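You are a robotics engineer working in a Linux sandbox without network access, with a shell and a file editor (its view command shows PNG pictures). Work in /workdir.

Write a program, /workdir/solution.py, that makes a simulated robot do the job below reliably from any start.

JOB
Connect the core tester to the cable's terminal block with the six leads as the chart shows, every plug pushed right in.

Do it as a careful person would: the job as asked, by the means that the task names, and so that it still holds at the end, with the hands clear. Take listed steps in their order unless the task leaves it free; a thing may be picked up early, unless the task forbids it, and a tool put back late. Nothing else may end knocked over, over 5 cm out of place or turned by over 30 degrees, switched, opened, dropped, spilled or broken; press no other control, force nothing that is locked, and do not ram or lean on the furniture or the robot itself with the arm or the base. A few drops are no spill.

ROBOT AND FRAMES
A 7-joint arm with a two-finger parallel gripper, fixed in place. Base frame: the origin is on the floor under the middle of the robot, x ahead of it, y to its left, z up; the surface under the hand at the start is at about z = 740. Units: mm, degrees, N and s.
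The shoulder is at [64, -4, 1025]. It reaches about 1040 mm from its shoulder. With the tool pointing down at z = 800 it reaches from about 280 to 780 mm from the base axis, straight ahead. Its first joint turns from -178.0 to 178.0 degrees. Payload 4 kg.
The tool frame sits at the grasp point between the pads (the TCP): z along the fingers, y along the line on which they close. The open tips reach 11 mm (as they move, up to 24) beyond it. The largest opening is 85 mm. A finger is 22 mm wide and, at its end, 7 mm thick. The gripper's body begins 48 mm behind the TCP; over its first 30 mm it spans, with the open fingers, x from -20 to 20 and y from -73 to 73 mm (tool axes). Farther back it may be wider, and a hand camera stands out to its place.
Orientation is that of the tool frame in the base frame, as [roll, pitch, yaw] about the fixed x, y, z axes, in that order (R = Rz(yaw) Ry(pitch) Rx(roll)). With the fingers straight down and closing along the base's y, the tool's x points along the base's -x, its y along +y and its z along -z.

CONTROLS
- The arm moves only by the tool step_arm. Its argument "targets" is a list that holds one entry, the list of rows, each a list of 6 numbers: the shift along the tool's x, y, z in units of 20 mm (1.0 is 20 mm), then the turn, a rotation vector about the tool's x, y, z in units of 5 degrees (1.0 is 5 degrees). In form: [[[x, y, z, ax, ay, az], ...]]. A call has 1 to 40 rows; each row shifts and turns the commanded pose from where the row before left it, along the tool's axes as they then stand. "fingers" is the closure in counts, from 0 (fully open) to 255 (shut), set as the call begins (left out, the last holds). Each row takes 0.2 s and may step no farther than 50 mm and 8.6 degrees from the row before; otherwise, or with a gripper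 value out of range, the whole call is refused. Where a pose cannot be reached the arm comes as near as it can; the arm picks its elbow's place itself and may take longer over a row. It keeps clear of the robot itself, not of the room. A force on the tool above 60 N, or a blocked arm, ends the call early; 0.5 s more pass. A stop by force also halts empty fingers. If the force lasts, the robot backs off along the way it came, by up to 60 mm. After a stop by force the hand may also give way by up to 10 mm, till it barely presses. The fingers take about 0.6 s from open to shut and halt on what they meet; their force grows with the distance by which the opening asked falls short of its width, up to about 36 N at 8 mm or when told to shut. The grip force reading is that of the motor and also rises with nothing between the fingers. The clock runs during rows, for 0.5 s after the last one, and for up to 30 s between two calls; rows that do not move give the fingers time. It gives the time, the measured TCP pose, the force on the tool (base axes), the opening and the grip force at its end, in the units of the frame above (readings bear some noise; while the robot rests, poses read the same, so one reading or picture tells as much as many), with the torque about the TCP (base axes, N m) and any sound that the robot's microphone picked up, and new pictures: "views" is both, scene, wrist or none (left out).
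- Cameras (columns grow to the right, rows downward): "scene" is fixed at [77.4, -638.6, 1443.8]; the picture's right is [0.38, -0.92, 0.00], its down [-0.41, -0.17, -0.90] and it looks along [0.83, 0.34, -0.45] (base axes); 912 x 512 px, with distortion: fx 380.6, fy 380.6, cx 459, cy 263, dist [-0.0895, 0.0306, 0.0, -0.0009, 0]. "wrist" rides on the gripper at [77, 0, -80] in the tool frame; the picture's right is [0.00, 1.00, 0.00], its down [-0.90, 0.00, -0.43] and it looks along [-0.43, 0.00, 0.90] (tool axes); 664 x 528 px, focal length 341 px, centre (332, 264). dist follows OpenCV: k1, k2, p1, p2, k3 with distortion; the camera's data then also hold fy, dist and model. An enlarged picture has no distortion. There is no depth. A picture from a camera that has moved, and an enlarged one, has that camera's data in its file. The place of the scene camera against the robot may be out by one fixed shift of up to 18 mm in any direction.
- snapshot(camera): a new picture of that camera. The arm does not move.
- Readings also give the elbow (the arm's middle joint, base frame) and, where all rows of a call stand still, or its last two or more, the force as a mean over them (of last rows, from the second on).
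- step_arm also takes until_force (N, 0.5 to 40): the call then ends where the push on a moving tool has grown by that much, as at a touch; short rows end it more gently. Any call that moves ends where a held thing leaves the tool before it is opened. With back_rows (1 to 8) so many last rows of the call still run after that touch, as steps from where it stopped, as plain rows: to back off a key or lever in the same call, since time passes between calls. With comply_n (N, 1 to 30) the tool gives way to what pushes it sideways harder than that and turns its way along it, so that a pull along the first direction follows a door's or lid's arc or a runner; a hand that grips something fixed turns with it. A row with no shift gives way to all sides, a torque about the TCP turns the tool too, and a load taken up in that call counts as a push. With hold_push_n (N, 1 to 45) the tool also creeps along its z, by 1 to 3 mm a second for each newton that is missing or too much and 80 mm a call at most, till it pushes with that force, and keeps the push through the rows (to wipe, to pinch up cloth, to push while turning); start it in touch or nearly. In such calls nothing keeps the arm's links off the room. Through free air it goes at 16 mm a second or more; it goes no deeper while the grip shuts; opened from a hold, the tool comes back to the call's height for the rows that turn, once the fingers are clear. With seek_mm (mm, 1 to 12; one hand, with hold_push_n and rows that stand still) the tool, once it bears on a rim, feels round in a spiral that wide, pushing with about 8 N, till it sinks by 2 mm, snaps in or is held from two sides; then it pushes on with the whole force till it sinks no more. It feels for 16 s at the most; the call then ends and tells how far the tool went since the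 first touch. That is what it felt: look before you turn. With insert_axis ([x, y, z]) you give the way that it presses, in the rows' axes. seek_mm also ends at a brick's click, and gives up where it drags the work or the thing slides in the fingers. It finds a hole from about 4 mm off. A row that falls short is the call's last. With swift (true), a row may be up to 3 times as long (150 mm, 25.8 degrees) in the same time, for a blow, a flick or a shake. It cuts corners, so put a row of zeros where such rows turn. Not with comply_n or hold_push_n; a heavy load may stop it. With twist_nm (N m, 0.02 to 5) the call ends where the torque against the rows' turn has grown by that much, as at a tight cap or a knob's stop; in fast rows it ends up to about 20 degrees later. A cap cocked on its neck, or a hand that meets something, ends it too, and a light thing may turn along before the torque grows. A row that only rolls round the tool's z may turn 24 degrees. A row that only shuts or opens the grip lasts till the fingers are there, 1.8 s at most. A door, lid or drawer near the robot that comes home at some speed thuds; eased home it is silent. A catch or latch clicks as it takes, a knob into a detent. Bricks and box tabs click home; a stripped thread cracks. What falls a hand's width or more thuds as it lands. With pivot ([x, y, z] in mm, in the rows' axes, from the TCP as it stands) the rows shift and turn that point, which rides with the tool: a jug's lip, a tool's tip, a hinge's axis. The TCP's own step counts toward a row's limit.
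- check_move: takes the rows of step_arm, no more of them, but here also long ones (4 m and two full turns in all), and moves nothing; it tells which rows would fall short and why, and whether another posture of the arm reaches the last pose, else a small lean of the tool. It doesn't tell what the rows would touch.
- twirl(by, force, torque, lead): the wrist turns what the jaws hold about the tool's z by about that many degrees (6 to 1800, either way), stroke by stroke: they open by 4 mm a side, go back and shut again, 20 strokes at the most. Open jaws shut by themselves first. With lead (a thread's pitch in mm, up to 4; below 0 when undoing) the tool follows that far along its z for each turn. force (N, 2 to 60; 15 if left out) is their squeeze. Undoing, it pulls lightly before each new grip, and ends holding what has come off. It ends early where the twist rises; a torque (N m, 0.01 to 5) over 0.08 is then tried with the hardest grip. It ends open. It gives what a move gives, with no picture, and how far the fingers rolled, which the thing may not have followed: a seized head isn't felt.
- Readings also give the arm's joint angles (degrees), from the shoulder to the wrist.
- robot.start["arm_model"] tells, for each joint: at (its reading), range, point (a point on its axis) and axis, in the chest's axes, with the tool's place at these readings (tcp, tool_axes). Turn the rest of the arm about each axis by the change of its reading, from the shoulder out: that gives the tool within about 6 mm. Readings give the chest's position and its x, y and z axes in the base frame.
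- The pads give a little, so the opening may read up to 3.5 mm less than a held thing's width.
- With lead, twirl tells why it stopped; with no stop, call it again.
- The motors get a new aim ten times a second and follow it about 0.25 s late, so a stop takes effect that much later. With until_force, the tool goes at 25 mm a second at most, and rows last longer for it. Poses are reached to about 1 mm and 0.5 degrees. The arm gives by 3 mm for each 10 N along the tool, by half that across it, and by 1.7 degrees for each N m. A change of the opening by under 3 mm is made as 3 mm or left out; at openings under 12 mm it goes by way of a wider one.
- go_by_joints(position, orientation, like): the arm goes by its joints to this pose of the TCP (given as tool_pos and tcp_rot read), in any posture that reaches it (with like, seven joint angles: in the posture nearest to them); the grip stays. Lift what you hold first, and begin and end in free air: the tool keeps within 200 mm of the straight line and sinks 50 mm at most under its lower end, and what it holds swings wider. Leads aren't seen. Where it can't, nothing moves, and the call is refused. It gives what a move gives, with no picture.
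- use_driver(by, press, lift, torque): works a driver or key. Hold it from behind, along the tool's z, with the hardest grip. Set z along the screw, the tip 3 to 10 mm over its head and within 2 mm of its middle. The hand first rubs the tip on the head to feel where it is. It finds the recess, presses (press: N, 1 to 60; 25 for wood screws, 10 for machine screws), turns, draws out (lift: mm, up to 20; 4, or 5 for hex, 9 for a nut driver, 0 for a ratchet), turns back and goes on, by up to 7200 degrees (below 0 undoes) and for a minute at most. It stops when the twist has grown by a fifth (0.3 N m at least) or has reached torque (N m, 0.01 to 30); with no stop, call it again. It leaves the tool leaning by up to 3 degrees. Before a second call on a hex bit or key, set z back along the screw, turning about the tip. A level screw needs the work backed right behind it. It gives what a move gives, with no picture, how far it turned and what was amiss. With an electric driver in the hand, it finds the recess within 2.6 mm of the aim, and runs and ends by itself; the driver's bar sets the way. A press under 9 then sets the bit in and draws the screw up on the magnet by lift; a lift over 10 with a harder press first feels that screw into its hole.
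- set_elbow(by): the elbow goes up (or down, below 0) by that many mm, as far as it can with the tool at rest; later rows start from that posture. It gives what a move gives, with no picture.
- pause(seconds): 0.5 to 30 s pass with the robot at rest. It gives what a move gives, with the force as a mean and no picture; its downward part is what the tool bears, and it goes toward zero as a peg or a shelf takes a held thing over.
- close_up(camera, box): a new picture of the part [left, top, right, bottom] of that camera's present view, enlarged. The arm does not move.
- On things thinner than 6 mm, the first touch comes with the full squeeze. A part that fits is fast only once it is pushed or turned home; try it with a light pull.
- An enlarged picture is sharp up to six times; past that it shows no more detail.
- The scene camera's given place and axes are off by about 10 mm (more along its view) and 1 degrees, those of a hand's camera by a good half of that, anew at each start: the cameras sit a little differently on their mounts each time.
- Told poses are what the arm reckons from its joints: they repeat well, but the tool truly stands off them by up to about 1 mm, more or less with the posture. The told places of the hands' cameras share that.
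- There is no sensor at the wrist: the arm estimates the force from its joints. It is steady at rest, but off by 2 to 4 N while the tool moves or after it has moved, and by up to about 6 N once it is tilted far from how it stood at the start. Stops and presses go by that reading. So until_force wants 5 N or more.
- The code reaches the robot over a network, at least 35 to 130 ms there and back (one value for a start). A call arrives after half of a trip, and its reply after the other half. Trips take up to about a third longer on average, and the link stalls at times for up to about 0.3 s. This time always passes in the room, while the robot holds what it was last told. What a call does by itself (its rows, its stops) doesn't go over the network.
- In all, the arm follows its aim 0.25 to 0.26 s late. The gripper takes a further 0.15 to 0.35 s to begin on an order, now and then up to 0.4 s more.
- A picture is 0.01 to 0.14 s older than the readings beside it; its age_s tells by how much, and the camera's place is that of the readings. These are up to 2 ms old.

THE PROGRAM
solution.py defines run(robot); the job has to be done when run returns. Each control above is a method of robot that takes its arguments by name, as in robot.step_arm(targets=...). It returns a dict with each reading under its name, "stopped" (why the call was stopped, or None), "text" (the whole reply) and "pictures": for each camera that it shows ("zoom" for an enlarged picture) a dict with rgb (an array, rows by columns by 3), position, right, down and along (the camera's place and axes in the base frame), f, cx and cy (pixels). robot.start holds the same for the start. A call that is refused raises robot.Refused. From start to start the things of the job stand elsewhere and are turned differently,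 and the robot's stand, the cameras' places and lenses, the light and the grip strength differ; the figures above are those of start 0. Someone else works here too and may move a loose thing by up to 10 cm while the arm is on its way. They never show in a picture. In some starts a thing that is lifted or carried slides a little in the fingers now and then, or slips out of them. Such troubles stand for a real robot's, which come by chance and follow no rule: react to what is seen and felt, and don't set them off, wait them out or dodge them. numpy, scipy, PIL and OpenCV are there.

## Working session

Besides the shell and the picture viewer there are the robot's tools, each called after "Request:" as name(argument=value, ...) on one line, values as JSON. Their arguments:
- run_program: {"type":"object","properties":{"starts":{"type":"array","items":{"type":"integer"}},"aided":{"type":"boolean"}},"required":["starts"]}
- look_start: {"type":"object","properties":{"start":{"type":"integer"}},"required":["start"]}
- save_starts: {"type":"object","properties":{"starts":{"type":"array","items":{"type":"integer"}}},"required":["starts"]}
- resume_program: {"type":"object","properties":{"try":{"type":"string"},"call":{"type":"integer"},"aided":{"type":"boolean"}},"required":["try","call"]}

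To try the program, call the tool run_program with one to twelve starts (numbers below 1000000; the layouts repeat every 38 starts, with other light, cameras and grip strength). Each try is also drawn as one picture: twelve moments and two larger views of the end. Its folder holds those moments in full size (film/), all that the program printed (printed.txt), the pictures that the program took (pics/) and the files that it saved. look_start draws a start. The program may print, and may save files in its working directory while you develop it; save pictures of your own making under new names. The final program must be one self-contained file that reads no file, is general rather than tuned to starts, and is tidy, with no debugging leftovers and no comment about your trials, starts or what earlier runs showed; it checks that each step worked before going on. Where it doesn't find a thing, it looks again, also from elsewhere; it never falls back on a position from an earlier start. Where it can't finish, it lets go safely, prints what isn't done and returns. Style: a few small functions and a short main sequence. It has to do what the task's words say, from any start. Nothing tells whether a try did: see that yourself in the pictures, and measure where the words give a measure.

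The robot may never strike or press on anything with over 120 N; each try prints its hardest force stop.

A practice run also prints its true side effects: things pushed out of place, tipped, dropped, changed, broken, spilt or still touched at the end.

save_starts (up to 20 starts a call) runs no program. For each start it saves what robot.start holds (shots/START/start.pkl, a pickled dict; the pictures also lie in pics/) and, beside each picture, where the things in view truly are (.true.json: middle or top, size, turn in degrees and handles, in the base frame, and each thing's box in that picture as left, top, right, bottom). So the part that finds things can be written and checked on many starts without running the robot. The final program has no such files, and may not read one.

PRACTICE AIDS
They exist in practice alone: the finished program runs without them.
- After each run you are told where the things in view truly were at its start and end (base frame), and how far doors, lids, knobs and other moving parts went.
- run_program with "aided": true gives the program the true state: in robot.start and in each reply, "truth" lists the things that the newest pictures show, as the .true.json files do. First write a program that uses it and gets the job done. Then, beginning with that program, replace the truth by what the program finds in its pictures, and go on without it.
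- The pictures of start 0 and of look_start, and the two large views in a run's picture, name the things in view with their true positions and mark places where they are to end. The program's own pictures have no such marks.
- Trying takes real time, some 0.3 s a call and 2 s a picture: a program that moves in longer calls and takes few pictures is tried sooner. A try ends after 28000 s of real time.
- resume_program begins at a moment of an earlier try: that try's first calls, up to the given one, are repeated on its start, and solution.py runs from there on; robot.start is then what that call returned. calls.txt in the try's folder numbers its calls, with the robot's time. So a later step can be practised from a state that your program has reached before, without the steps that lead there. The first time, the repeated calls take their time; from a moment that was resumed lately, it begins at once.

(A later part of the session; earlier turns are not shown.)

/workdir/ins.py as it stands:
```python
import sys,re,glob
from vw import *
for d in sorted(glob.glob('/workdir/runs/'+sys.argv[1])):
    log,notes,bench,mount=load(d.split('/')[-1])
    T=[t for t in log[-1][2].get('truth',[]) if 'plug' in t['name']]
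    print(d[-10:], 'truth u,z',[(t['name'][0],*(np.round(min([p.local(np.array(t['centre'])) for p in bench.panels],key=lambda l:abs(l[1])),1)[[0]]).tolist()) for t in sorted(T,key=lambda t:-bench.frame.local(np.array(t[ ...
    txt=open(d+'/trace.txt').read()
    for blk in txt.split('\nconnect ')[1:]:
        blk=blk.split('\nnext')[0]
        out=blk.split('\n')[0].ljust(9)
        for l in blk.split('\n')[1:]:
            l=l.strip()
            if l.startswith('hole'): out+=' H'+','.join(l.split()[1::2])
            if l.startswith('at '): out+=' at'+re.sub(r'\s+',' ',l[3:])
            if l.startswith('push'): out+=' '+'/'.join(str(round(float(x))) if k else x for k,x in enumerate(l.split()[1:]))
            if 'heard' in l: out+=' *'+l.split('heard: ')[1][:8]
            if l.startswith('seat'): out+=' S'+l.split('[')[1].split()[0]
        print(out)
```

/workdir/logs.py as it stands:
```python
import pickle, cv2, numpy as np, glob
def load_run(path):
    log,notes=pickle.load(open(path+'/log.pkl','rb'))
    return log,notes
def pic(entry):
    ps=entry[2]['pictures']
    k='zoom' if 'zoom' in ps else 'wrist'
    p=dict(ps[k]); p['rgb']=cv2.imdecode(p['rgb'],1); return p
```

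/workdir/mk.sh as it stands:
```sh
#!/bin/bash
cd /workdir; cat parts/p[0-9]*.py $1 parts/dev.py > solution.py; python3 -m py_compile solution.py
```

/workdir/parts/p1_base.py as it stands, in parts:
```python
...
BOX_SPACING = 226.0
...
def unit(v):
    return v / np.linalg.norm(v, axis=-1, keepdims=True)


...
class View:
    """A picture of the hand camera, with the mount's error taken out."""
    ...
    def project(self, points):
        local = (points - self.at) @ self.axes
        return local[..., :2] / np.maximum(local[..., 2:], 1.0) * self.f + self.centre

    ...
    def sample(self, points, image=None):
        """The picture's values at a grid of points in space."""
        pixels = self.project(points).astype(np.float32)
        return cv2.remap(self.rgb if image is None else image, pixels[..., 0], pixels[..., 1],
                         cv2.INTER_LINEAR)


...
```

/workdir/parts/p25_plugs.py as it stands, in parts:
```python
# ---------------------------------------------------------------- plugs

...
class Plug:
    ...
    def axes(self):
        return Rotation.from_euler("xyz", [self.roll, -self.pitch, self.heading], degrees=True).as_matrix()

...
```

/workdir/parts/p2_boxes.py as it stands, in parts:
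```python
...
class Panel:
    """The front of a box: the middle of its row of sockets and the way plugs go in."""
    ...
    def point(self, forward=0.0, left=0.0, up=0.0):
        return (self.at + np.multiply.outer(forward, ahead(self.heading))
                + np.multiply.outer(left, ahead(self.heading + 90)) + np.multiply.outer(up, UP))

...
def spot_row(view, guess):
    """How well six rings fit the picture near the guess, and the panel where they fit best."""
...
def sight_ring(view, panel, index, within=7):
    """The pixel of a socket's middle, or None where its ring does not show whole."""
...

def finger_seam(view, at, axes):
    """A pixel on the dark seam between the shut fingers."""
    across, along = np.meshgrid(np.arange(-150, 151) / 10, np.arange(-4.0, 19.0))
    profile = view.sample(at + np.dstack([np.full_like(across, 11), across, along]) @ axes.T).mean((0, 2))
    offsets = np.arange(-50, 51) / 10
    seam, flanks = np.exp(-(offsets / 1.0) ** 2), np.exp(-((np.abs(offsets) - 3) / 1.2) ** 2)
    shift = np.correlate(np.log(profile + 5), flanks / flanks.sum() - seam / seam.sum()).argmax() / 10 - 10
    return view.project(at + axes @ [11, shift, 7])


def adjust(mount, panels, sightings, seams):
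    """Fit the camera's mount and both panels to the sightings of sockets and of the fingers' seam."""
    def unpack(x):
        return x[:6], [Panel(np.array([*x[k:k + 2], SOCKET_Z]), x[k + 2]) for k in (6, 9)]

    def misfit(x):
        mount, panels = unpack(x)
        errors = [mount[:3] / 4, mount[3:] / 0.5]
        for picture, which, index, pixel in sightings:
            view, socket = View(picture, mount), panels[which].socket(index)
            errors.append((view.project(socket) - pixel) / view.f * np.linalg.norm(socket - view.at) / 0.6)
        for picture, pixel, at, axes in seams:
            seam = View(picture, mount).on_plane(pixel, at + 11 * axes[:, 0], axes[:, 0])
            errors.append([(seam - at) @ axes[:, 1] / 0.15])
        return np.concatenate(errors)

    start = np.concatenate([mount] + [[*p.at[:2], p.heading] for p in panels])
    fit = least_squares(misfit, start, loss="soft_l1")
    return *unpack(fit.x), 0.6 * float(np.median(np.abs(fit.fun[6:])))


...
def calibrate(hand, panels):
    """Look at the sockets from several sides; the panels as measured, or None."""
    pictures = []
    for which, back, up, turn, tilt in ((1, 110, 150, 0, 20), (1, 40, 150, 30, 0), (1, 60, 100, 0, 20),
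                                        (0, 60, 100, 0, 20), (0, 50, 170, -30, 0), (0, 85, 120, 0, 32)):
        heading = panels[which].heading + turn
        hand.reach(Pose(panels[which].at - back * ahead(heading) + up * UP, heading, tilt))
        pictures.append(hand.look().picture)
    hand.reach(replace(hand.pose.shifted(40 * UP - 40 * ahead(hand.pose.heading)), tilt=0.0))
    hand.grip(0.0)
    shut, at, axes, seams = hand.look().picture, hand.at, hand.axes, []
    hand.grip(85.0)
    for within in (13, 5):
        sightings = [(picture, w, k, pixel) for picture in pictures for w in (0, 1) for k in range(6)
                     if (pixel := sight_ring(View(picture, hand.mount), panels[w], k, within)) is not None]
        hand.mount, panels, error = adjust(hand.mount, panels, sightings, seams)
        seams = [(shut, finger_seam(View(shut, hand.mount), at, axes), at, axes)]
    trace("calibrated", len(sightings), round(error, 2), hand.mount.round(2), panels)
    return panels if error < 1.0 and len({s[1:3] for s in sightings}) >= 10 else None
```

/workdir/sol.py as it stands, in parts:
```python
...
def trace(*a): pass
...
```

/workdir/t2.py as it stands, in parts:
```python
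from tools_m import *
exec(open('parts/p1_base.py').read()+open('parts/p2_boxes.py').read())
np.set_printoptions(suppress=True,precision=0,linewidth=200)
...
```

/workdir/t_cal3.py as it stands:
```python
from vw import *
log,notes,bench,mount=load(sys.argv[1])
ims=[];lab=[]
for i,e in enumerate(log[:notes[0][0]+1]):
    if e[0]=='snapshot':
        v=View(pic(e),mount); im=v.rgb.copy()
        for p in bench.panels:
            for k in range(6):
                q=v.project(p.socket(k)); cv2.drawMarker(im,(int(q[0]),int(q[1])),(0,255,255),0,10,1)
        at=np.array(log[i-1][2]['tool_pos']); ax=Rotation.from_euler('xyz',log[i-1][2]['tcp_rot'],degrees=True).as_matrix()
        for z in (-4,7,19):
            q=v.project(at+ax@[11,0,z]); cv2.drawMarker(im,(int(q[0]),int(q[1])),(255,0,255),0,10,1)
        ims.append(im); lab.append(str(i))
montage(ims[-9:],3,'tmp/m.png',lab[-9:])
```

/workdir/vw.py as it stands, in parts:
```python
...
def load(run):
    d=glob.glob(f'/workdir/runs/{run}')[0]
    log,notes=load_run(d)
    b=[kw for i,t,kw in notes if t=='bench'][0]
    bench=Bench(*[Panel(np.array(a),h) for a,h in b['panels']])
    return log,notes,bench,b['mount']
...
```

View /workdir/tmp/m.png

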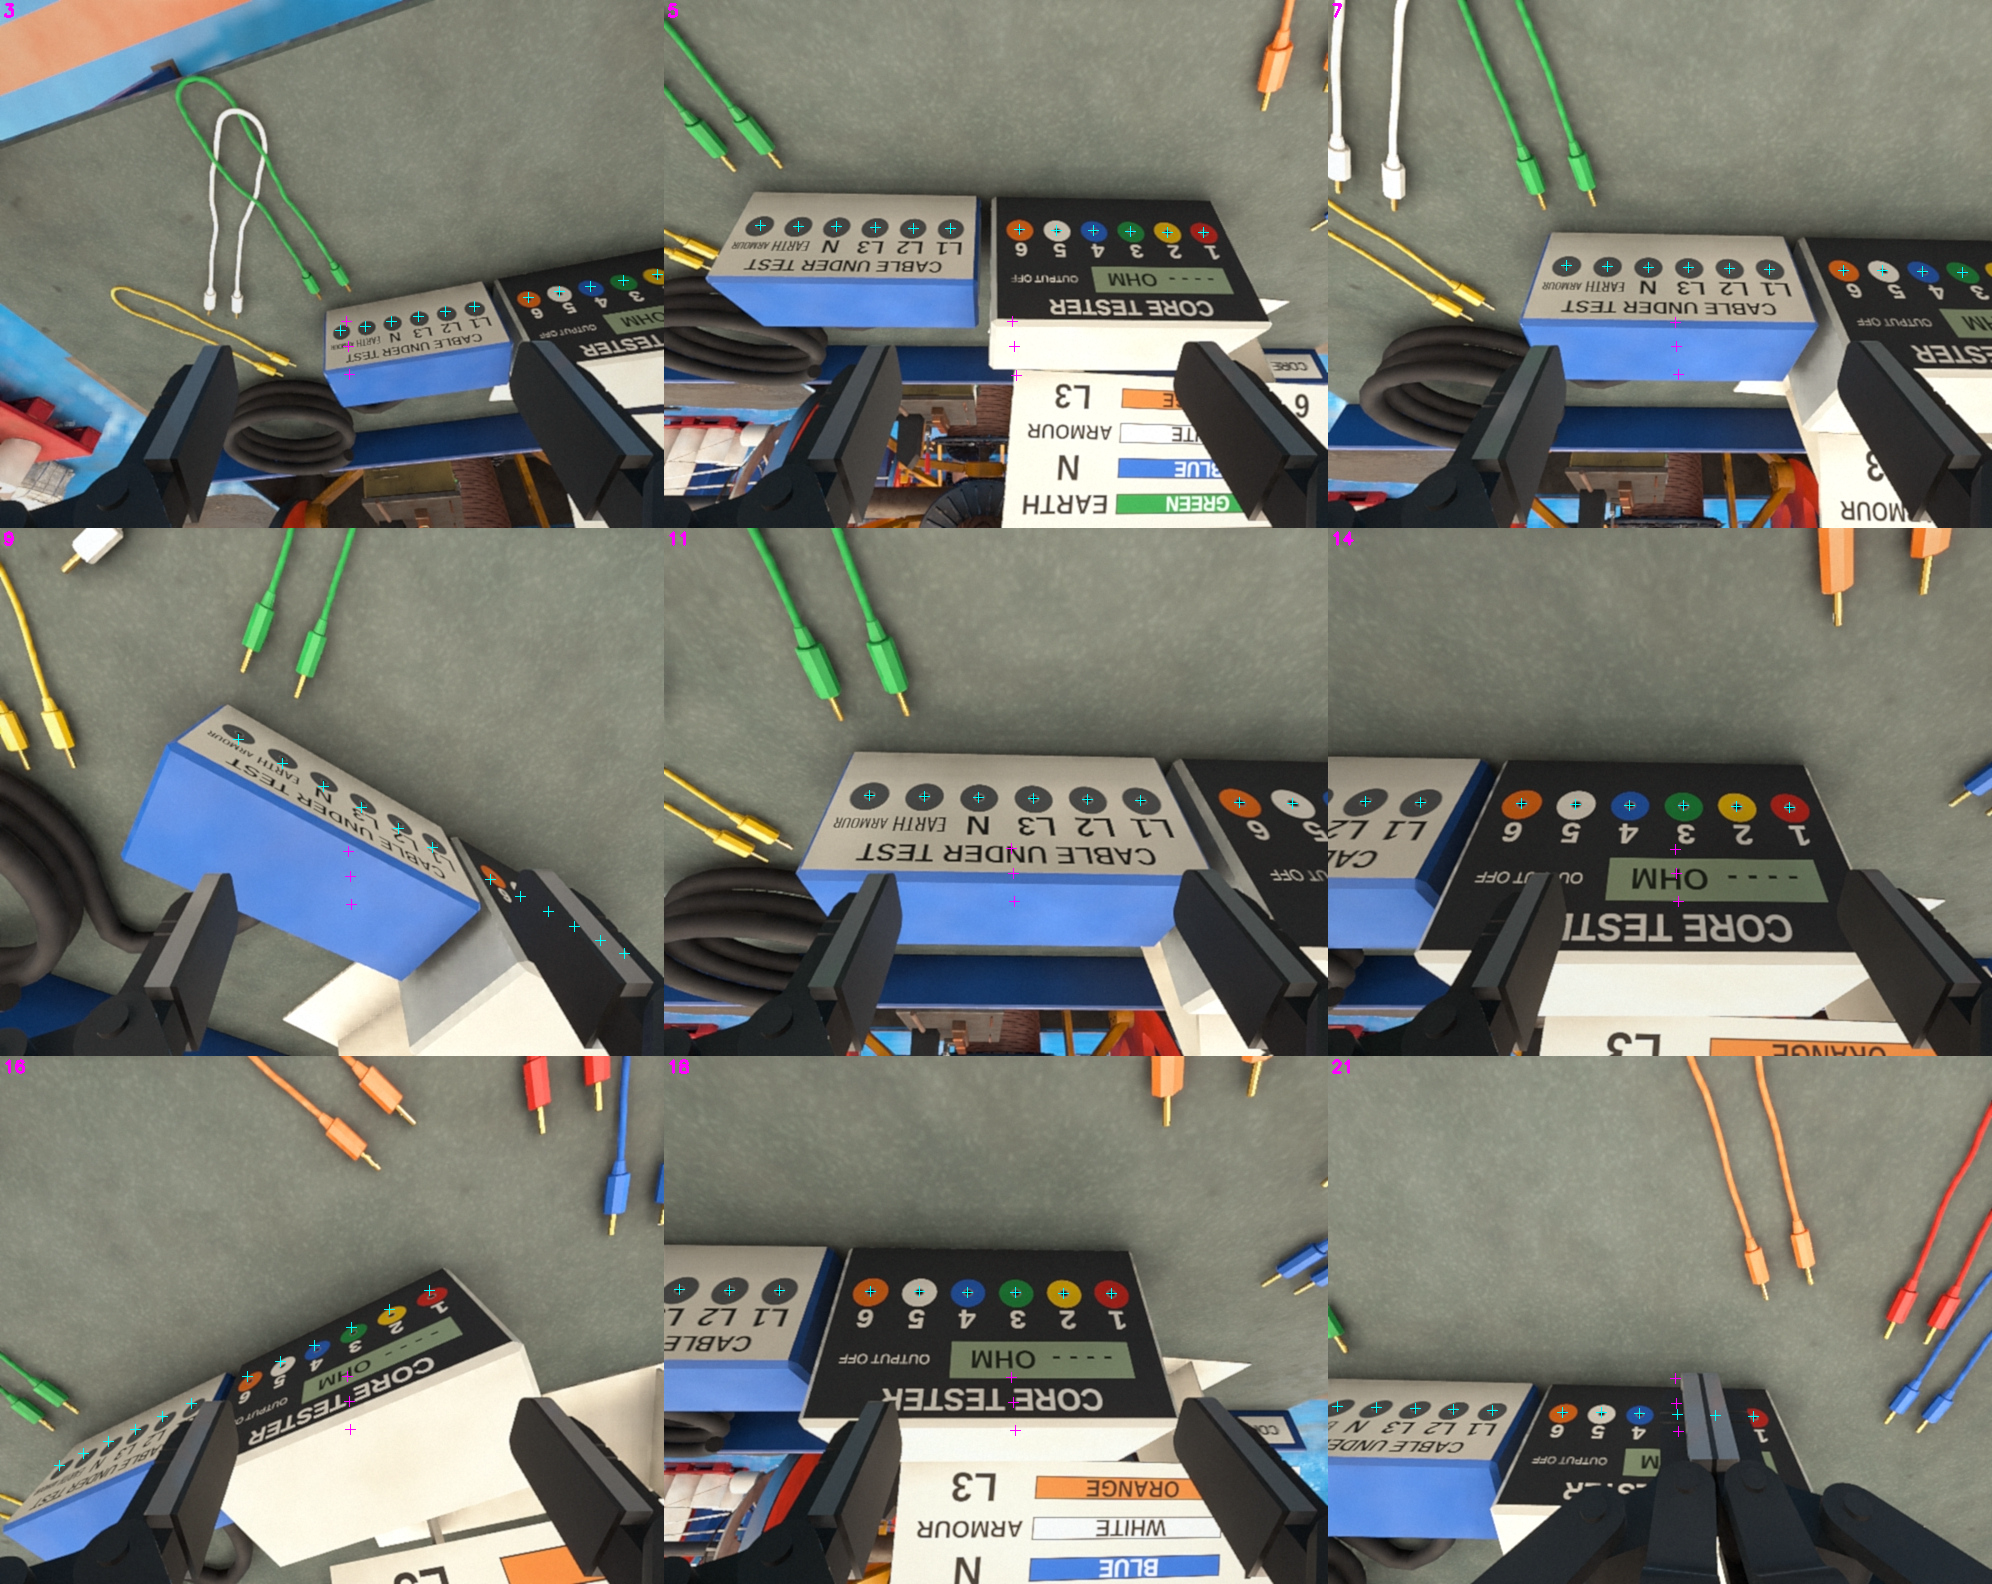

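```bash
cd /workdir && python3 - <<'EOF'
import re
p='parts/p2_boxes.py'; s=open(p).read()
old=s[s.index('def finger_seam'):s.index('def adjust')]
new='''def finger_seam(view, at, axes):
    """A pixel on the dark seam between the shut fingers, where both sides are alike and lighter."""
    across, along = np.meshgrid(np.arange(-280, 281) / 10, np.arange(-6.0, 19.0))
    strip = view.sample(at + np.dstack([np.full_like(across, 11), across, along]) @ axes.T)
    windows = np.lib.stride_tricks.sliding_window_view(np.log(strip.mean(2) + 5), 101, axis=1)
    offsets = np.arange(-50, 51) / 10
    seam, left, right = (windows @ unit(np.exp(-((offsets - middle) / 1.5) ** 2)) ** 2 for middle in (0, -3.2, 3.2))
    darkness = np.median((left + right) / 2 - seam - np.abs(left - right) / 2, axis=0)
    coarse = darkness.argmax()
    fine = ((left + right) / 2 - seam).mean(0) - 9 * (np.abs(np.arange(len(darkness)) - coarse) > 10)
    return view.project(at + axes @ [11, fine.argmax() / 10 - 23, 7])


'''
s=s.replace(old,new)
old=s[s.index('    for within in (13, 5):'):s.index('# ---------------------------------------------------------------- plugs')] if '---- plugs' in s else s[s.index('    for within in (13, 5):'):]
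new='''    for within in (13, 13, 5):
        sightings = [(picture, w, k, pixel) for picture in pictures for w in (0, 1) for k in range(6)
                     if (pixel := sight_ring(View(picture, hand.mount), panels[w], k, within)) is not None]
        hand.mount, panels, error = adjust(hand.mount, panels, sightings, seams)
        seams = [(shut, finger_seam(View(shut, hand.mount), at, axes), at, axes)]
    trace("calibrated", len(sightings), round(error, 2), hand.mount.round(2), panels)
    every_picture = len({id(s[0]) for s in sightings}) == len(pictures)
    return panels if error < 1.0 and every_picture and len({s[1:3] for s in sightings}) >= 10 else None


'''
s=s.replace(old,new)
open(p,'w').write(s)
EOF
cat sol.py; cat > t_cal4.py <<'EOF'
from vw import *
from collections import Counter
for d in sorted(glob.glob('runs/01[23]_*')):
    log,notes,bench,mount=load(d.split('/')[-1])
    snaps=[i for i,e in enumerate(log[:notes[0][0]+1]) if e[0]=='snapshot']
    pics=[pic(log[i]) for i in snaps[-8:]]
    i=snaps[-1]; at=np.array(log[i-1][2]['tool_pos']); axes=Rotation.from_euler('xyz',log[i-1][2]['tcp_rot'],degrees=True).as_matrix()
    v=View(pics[0],np.zeros(6))
    _,t=spot_row(v,bench.panels[0]); _,b=spot_row(v,Panel(t.point(left=-BOX_SPACING),t.heading))
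    panels=[t,b]; m=np.zeros(6); seams=[]; pictures=pics[1:7]; shut=pics[7]
    for within in (13,13,5):
        sightings = [(picture, w, k, pixel) for picture in pictures for w in (0, 1) for k in range(6)
                     if (pixel := sight_ring(View(picture, m), panels[w], k, within)) is not None]
        m, panels, error = adjust(m, panels, sightings, seams)
        seams = [(shut, finger_seam(View(shut, m), at, axes), at, axes)]
    c=Counter(id(s[0]) for s in sightings)
    m2,_,_=adjust(m,panels,sightings,[])
    print(d,[c[id(p)] for p in pictures],round(error,2),m.round(1),'was',mount[:3].round(1),'noseam',m2[0].round(1))
EOF
./mk.sh; time python3 t_cal4.py
```

```text
import glob
_src=''.join(open(f).read() for f in sorted(glob.glob('/workdir/parts/p[0-9]*.py')))
def trace(*a): pass
def note(*a,**k): pass
exec(compile(_src,'parts','exec'))
runs/012_start2 [10, 8, 8, 8, 8, 8] 0.1 [ 2.8 -1.9 11.4  0.6 -0.1 -0.4] was [ 2.8 -1.9 11.5] noseam 2.1
runs/012_start4 [10, 11, 8, 8, 9, 9] 0.15 [ 1.8 -2.5  3.5  0.1  0.1  0.5] was [ 1.8 -2.5  3.5] noseam 2.9
runs/012_start9 [11, 11, 8, 8, 12, 9] 0.16 [-8.4 -4.4 -6.7  0.2 -0.5 -0.2] was [-8.5 -4.5 -6.6] noseam -7.6
runs/013_start0 [11, 8, 9, 9, 8, 9] 0.12 [-1.9  3.2  1.1  0.2 -0.2 -0. ] was [-1.9  3.2  1.1] noseam -1.8
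runs/013_start1 [10, 7, 8, 8, 12, 9] 0.09 [-10.6  -0.9  10.8  -0.1  -0.7   0.9] was [-2.8 -2.3 10.1] noseam -11.0
runs/013_start10 [11, 10, 8, 8, 9, 9] 0.1 [ 6.4 -0.3  2.3 -0.1  0.4  0.3] was [ 6.3 -0.3  2.3] noseam 5.4
runs/013_start11 [10, 9, 8, 8, 12, 9] 0.56 [-11.6  -7.7   0.8  -0.4   0.9  -0.5] was [-4.5 -5.1  0.5] noseam -8.8
runs/013_start12 [10, 8, 8, 8, 8, 9] 0.1 [-0.7  1.1 13.3  0.5 -0.4  0.2] was [-0.6  1.1 13.2] noseam -1.0
runs/013_start13 [11, 7, 8, 8, 9, 9] 0.14 [-1.5 -0.3 -4.6  0.6  0.2  0.2] was [-1.4 -0.3 -4.6] noseam -2.2
runs/013_start2 [10, 8, 8, 8, 8, 8] 0.11 [ 3.1 -1.8 11.5  0.6 -0.1 -0.3] was [ 3.1 -1.8 11.5] noseam 2.2
runs/013_start3 [10, 9, 8, 8, 10, 9] 0.12 [-3.5 -2.  10.7 -0.   0.  -0.1] was [-3.6 -2.  10.7] noseam -3.9
runs/013_start5 [11, 7, 9, 9, 9, 10] 0.11 [  0.5   3.2 -13.7  -0.3  -0.5  -0.7] was [  0.5   3.2 -13.7] noseam 0.3
runs/013_start6 [11, 9, 8, 8, 8, 9] 0.14 [ 1.6 -0.7  3.9 -0.5  0.1  0.5] was [ 1.6 -0.7  4. ] noseam 1.5
runs/013_start8 [10, 9, 8, 8, 12, 9] 0.13 [-1.4 -4.2 -0.7  0.  -0.  -0.4] was [-1.4 -4.3 -0.6] noseam -0.9
runs/013_start9 [11, 11, 8, 8, 12, 9] 0.12 [-8.2 -4.1 -6.1  0.1 -0.6 -0.3] was [-8.1 -4.1 -6.1] noseam -8.2
real	0m32.425s
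user	0m32.734s
sys	0m0.436s
```

```bash
cd /workdir && awk '/connect yellow 0/{f=1} f{print} /connect white 1/{exit}' runs/013_start8/trace.txt | cut -c1-200 | sed 's/J \[[^]]*\]//' | head -90
```

```text
connect yellow 0
      #245 t362.9 n6 [343.5, -4.1, 832.1] [179.9, 11.1, 148.6] F [-1.5, -2.4, -2.4] w 12.4  stops so far: 2, the hardest at 71 N
      #246 t367.1 n18 [510.4, 262.1, 805.1] [179.6, 11.4, -179.9] F [-2.6, -2.1, 1.9] w 12.4  stops so far: 2, the hardest at 71 N
   held [ 0.5  0.2 -0.4] p 5.8 fit 0.73 slid [ 1.2  0.1 -0.9] 6.1 0.79 SLID
   hole 0.61 right 0.1 down 0.3
      #248 t368.4 n2 [511.2, 261.8, 802.6] [179.6, 11.4, -179.9] F [-5.1, -1.9, 2.2] w 12.4  stops so far: 2, the hardest at 71 N
      #249 t369.4 n2 [513.7, 262.3, 801.7] [179.6, 11.3, -179.9] F [-3.4, -1.3, 0.8] w 12.4  stops so far: 2, the hardest at 71 N
      #250 t370.4 n2 [517.0, 262.0, 801.7] [179.6, 11.3, -179.9] F [-2.8, -2.7, 0.9] w 12.4  stops so far: 2, the hardest at 71 N
   at [-0.8 -0.1 -0.1]
      #251 t372.1 n5 [523.7, 261.9, 800.9] [179.6, 11.1, -179.8] F [-4.7, 0.4, -2.1] w 12.4  stops so far: 2, the hardest at 71 N
   held [ 0.4 -0.1 -0.2] p 0.3 fit 0.74 slid [ 1.1 -0.4 -0.9] 1.5 0.77 
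   in [ 6.3 -0.2 -1.1]
      #253 t373.8 n4 [525.6, 262.1, 801.2] [179.8, 10.6, -179.7] F [-12.5, -0.2, 2.5] w 12.4  stops so far: 2, the hardest at 71 N
   push 8.0 7.8
      #254 t375.2 n4 [527.9, 262.0, 801.4] [-180.0, 10.2, -179.6] F [-19.6, -3.1, 5.9] w 12.4  stops so far: 2, the hardest at 71 N
   push 10.2 14.9
      #255 t376.6 n4 [528.7, 262.4, 801.8] [-179.9, 9.6, -179.7] F [-28.5, -6.4, 8.4] w 12.4  stops so far: 2, the hardest at 71 N
   push 10.8 23.8
      #256 t378.0 n4 [529.4, 262.6, 801.3] [-179.5, 8.8, -179.5] F [-38.0, -8.5, 11.2] w 12.4  stops so far: 2, the hardest at 71 N
   push 11.2 33.3
      #257 t379.4 n4 [530.2, 262.6, 801.1] [-179.8, 8.1, -179.9] F [-41.6, -10.2, 11.7] w 12.4  stops so far: 2, the hardest at 71 N
   push 11.8 36.9
      #258 t380.8 n4 [531.8, 262.5, 800.9] [-179.8, 7.1, 179.8] F [-42.3, -10.9, 11.2] w 12.4  stops so far: 2, the hardest at 71 N
   push 13.1 37.6
      #259 t382.0 n3 [533.7, 262.4, 800.1] [-180.0, 6.7, 179.6] F [-43.8, -12.6, 14.2] w 12.4  stops so far: 2, the hardest at 71 N
   push 14.8 39.1
      #260 t383.2 n3 [537.8, 262.9, 799.2] [179.9, 6.5, 179.2] F [-43.1, -14.3, 11.0] w 12.4  stops so far: 2, the hardest at 71 N
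   push 18.8 38.4
      #261 t384.4 n3 [545.9, 262.9, 798.6] [-179.9, 7.3, 179.7] F [-43.7, -12.0, 8.3] w 12.4  stops so far: 2, the hardest at 71 N
   push 27.2 39.0
      #262 t386.0 n5 [544.9, 262.6, 798.3] [179.8, 9.6, 180.0] F [-8.0, -1.1, -2.9] w 12.4  stops so far: 2, the hardest at 71 N
      #263 t388.1 n4 [544.6, 263.1, 798.6] [179.8, 9.5, 179.9] F [-4.6, -1.2, 2.0] w 21.6  stops so far: 2, the hardest at 71 N
      #264 t389.5 n4 [541.1, 261.9, 840.5] [-179.9, 11.0, -180.0] F [-3.3, -3.1, 0.6] w 22.1  stops so far: 2, the hardest at 71 N
   seat [-16.9   0.1  -0.1] 0.92
PRESS yellow
      #266 t390.7 n2 [540.5, 261.5, 870.3] [-179.9, 11.0, -180.0] F [-4.3, -0.4, 2.3] w 22.1  stops so far: 2, the hardest at 71 N
      #267 t391.9 n3 [506.3, 262.3, 848.7] [179.8, 15.0, -179.9] F [-2.8, -2.2, 2.3] w 19.2  stops so far: 2, the hardest at 71 N
      #268 t392.9 n2 [506.8, 262.3, 819.2] [179.8, 14.9, -179.9] F [-3.4, -2.4, 1.0] w 19.2  stops so far: 2, the hardest at 71 N
      #269 t394.5 n5 [507.4, 262.2, 803.2] [179.8, 14.9, -179.9] F [-4.2, -3.4, 1.3] w 19.2  stops so far: 2, the hardest at 71 N
      #270 t396.3 n4 [507.5, 262.1, 803.2] [179.8, 14.9, 180.0] F [-3.9, -4.2, 1.3] w 7.2  stops so far: 2, the hardest at 71 N
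      #271 t397.7 n4 [507.6, 262.6, 803.0] [179.9, 14.5, -179.9] F [-12.7, -5.0, 2.3] w 7.2  stops so far: 2, the hardest at 71 N
   push 9.6 8.7
      #272 t399.1 n4 [508.4, 262.9, 802.7] [-180.0, 13.8, -179.7] F [-21.6, -6.1, 4.8] w 7.2  stops so far: 2, the hardest at 71 N
   push 10.1 17.6
      #273 t400.5 n4 [508.7, 263.1, 802.4] [-179.8, 13.2, -179.5] F [-32.4, -7.8, 8.2] w 7.2  stops so far: 2, the hardest at 71 N
   push 10.2 28.4
      #274 t402.0 n4 [509.8, 263.1, 802.2] [-179.8, 12.7, -179.4] F [-39.5, -8.2, 9.7] w 7.6  stops so far: 2, the hardest at 71 N
   push 11.1 35.5
      #275 t403.4 n4 [510.4, 263.2, 802.2] [-179.8, 11.9, -180.0] F [-45.2, -9.4, 13.7] w 7.6  stops so far: 2, the hardest at 71 N
   push 11.4 41.2
      #276 t404.8 n4 [511.0, 263.4, 802.4] [179.9, 10.9, 179.1] F [-44.9, -11.1, 15.6] w 7.6  stops so far: 2, the hardest at 71 N
   push 11.6 40.9
      #277 t406.2 n4 [511.4, 263.5, 802.6] [179.7, 10.0, 178.2] F [-43.7, -13.5, 18.2] w 7.6  stops so far: 2, the hardest at 71 N
   push 11.6 39.7
      #278 t408.1 n4 [512.0, 263.7, 803.2] [179.6, 8.9, 177.5] F [-5.4, -3.2, 4.3] w 7.6  stops so far: 3, the hardest at 71 N stopped in row 4: the arm was blocked; 
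   push 11.7 1.4
      #279 t409.1 n2 [512.0, 263.8, 803.3] [-179.9, 8.8, 177.6] F [-5.9, -3.1, 4.1] w 7.6  stops so far: 3, the hardest at 71 N
      #280 t410.9 n4 [512.9, 263.6, 802.3] [-179.9, 8.8, 177.7] F [-2.9, 0.1, 0.4] w 22.1  stops so far: 3, the hardest at 71 N
      #281 t412.3 n4 [506.7, 264.2, 841.8] [-179.9, 8.8, 177.6] F [-4.2, -2.0, 1.8] w 22.1  stops so far: 3, the hardest at 71 N
   seat [-16.    0.5  -0.1] 0.92
PRESS yellow
      #283 t413.6 n2 [506.9, 264.2, 869.1] [-179.9, 8.8, 177.6] F [-3.9, -3.1, 0.5] w 22.1  stops so far: 3, the hardest at 71 N
      #284 t414.8 n3 [508.6, 263.5, 846.5] [-180.0, 15.0, -179.7] F [-3.3, -3.7, 2.5] w 19.2  stops so far: 3, the hardest at 71 N
      #285 t415.8 n2 [507.5, 263.9, 847.9] [180.0, 15.0, 179.7] F [-3.9, -4.1, 0.3] w 19.2  stops so far: 3, the hardest at 71 N
      #286 t416.8 n2 [506.9, 263.4, 818.9] [180.0, 15.0, 179.7] F [-2.6, -3.4, -0.1] w 19.2  stops so far: 3, the hardest at 71 N
      #287 t418.4 n5 [507.4, 263.4, 802.7] [180.0, 15.0, 179.7] F [-3.6, -4.5, 2.7] w 19.2  stops so far: 3, the hardest at 71 N
      #288 t420.2 n4 [507.4, 263.4, 802.8] [180.0, 15.0, 179.8] F [-3.6, -4.4, 2.4] w 7.2  stops so far: 3, the hardest at 71 N
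      #289 t421.6 n4 [507.6, 263.4, 803.0] [-179.9, 14.5, 179.9] F [-14.8, -6.0, 5.1] w 7.2  stops so far: 3, the hardest at 71 N
   push 10.5 11.1
      #290 t423.0 n4 [507.8, 263.5, 802.7] [-179.8, 13.9, -180.0] F [-22.1, -6.8, 6.4] w 7.2  stops so far: 3, the hardest at 71 N
   push 10.5 18.4
      #291 t424.4 n4 [508.4, 263.9, 802.3] [-179.6, 13.2, -179.8] F [-33.6, -7.9, 9.0] w 7.2  stops so far: 3, the hardest at 71 N
   push 10.9 29.9
      #292 t425.8 n4 [510.2, 263.7, 801.7] [-179.5, 12.7, -179.6] F [-40.2, -6.2, 9.3] w 7.6  stops so far: 3, the hardest at 71 N
   push 12.5 36.5
      #293 t427.0 n3 [510.9, 263.8, 801.8] [-179.5, 12.0, 179.8] F [-44.1, -7.7, 10.2] w 7.6  stops so far: 3, the hardest at 71 N
   push 12.9 40.4
      #294 t428.2 n3 [511.2, 264.0, 801.9] [-179.7, 11.2, 179.0] F [-44.4, -12.1, 14.6] w 7.6  stops so far: 3, the hardest at 71 N
   push 12.9 40.7
      #295 t429.4 n3 [511.6, 264.1, 802.2] [-179.9, 10.2, 178.0] F [-44.8, -14.2, 17.6] w 7.6  stops so far: 3, the hardest at 71 N
   push 12.9 41.1
      #296 t430.6 n3 [512.0, 264.2, 802.3] [179.9, 9.4, 177.4] F [-44.4, -14.8, 18.7] w 7.6  stops so far: 3, the hardest at 71 N
   push 12.9 40.7
      #297 t432.3 n3 [512.3, 264.6, 803.2] [179.8, 8.5, 176.7] F [-6.3, -4.8, 3.0] w 7.6  stops so far: 4, the hardest at 71 N stopped in row 3: the arm was blocked; 
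   push 12.8 2.6
      #298 t433.3 n2 [512.3, 264.6, 803.1] [179.9, 8.6, 176.7] F [-6.5, -4.8, 2.5] w 7.6  stops so far: 4, the hardest at 71 N
      #299 t435.5 n4 [512.3, 264.5, 803.3] [179.8, 8.6, 176.8] F [-3.1, -2.5, -2.0] w 22.3  stops so far: 4, the hardest at 71 N
      #300 t436.9 n4 [507.7, 264.8, 841.3] [179.8, 8.6, 176.8] F [-5.2, -1.3, 0.7] w 22.3  stops so far: 4, the hardest at 71 N
   seat [-16.1   0.4  -0.1] 0.93
PRESS yellow
```

```bash
cd /workdir && python3 ins.py '013_start8' | cut -c1-330; echo; for s in 0 2 3 5 6 9 10 11 12 13; do echo -n "$s: "; awk '/^connect/{if(m)printf "%s ",m; m=0} /^   push/{if(!sn && $3>m)m=int($3)} /heard/{sn=1} /^connect/{sn=0} END{print m}' runs/013_start$s/trace.txt; done
```

```text
013_start8 truth u,z [('r', -9.9), ('y', -14.9), ('g', -9.9), ('b', -9.9), ('w', -13.0), ('y', -13.1), ('r', -10.1), ('b', -10.1), ('g', -10.1), ('w', -10.1)]
green 0   H0.76,0.0,0.1 at[-1.3 -0.1 -0.4] 10.5/2 13.7/8 14.9/14 *snap 19.0/15 19.6/20 S-10.3
green 1   H0.83,-0.1,0.2 at[-1.1 -0.5 0.5] 11.8/0 13.8/7 15.0/13 *snap 19.5/11 19.5/19 S-10.8
orange 0  H0.93,0.0,0.1 at[-1.1 -0.2 0.2] 10.7/2 12.9/9 14.3/17 14.6/23 *snap 20.3/19 20.3/25 S-10.8
orange 1  H0.85,0.1,0.3 at[-1.5 0. -1. ] 11.2/1 13.2/8 *snap 17.7/10 17.8/18 S-10.5
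yellow 1  H0.96,0.0,0.2 at[-1.4 1. 0.1] 12.5/2 15.5/8 16.3/12 *snap 20.8/12 21.3/18 S-9.8
yellow 0  H0.61,0.1,0.3 at[-0.8 -0.1 -0.1] 8.0/8 10.2/15 10.8/24 11.2/33 11.8/37 13.1/38 14.8/39 18.8/38 27.2/39 S-16.9 9.6/9 10.1/18 10.2/28 11.1/36 11.4/41 11.6/41 11.6/40 11.7/1 S-16. 10.5/11 10.5/18 10.9/30 12.5/36 12.9/40 12.9/41 12.9/41 12.9/41 12.8/3 S-16.1 10.4/11 10.5/20 10.6/28 11.9/37 12.1/42 12.0/42 12.4/44 12.2/3
white 1   H0.79,-0.1,0.3 at[-1.6 0.1 -0.2] 11.2/1 13.5/7 14.3/14 14.4/18 15.0/26 *snap sto 22.2/18 22.3/25 S-10.7
white 0   H1.0,-0.3,-0.1 at[-0.9 0.6 0.3] 9.6/0 12.3/8 13.4/15 13.9/22 14.6/28 16.2/32 22.6/25 22.8/32 *snap sto 23.1/40 22.9/43 S-12.6 13.8/7 13.8/16 13.9/22 14.2/30 14.5/34 15.7/39 15.9/46 16.0/48 16.0/49 16.2/49 16.1/52 S-12.4 14.1/8 14.0/14 14.1/22 14.1/27 14.2/35 15.4/39 15.6/46 15.5/51 S-13.6 13.0/10 13.0/18 12.8/28 14.0/3
red 0     H0.9,-0.1,0.1 at[-1.8 0.1 0.4] 12.3/-1 14.4/5 17.3/6 *snap sto 19.0/10 19.1/17 S-10.4
red 1     H0.75,-0.2,0.2 at[-1.1 0.3 -0.1] 10.9/2 13.1/7 14.9/12 *snap sto 19.3/14 19.8/20 S-10.3
blue 0    H0.75,-0.1,0.1 at[-1.9 -0.2 -0.8] 12.2/3 14.9/8 16.1/16 *snap sto 19.7/12 19.7/18 S-10.8
blue 1    H0.82,0.0,0.4 at[-0.9 0.2 0.2] 11.7/0 14.4/6 *snap sto 18.2/7 19.1/14 S-10.2 S-10.3 S-16.9 S-9.1 S-11.4 S-13.2 S-11. S-15.6 11.0/11 11.0/18 11.1/29 12.4/36 12.7/41 12.7/42 12.8/41 12.9/43 12.6/4 S-15.9 10.6/11 10.6/21 10.7/30 12.3/36 12.7/44 12.8/45 13.3/45 13.3/46 13.1/2 S-15.8 10.7/9 10.8/17 11.0/28 12.4/34 13.4/41 1

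0: 14 10 27 13 8 21 13 5 11 27 8 5
2: 7 18 11 9 9 7 9 13 13 21 18 10
3: 9 27 10 13 14 8 22 14 8 15 20 5
5: 5 20 26 7 7 13 17 18 18 18 13 35 5
6: 7 9 9 27 24 6 19 5 20 24 22 9
9: 8 17 8 13 5 11 19 15 6 7 22 11
10: 15 15 16 8 6 14 26 13 11 17 14 15
11: 23 16 18 8 29 26 24 6 9 6 9 7
12: 8 17 8 5 25 9 16 9 20 5 15 13
13: 20 15 11 8 11 14 21 7 8 32 7 15
```

```bash
cd /workdir && python3 t_cal3.py 013_start11
```

```text
(no output)
```

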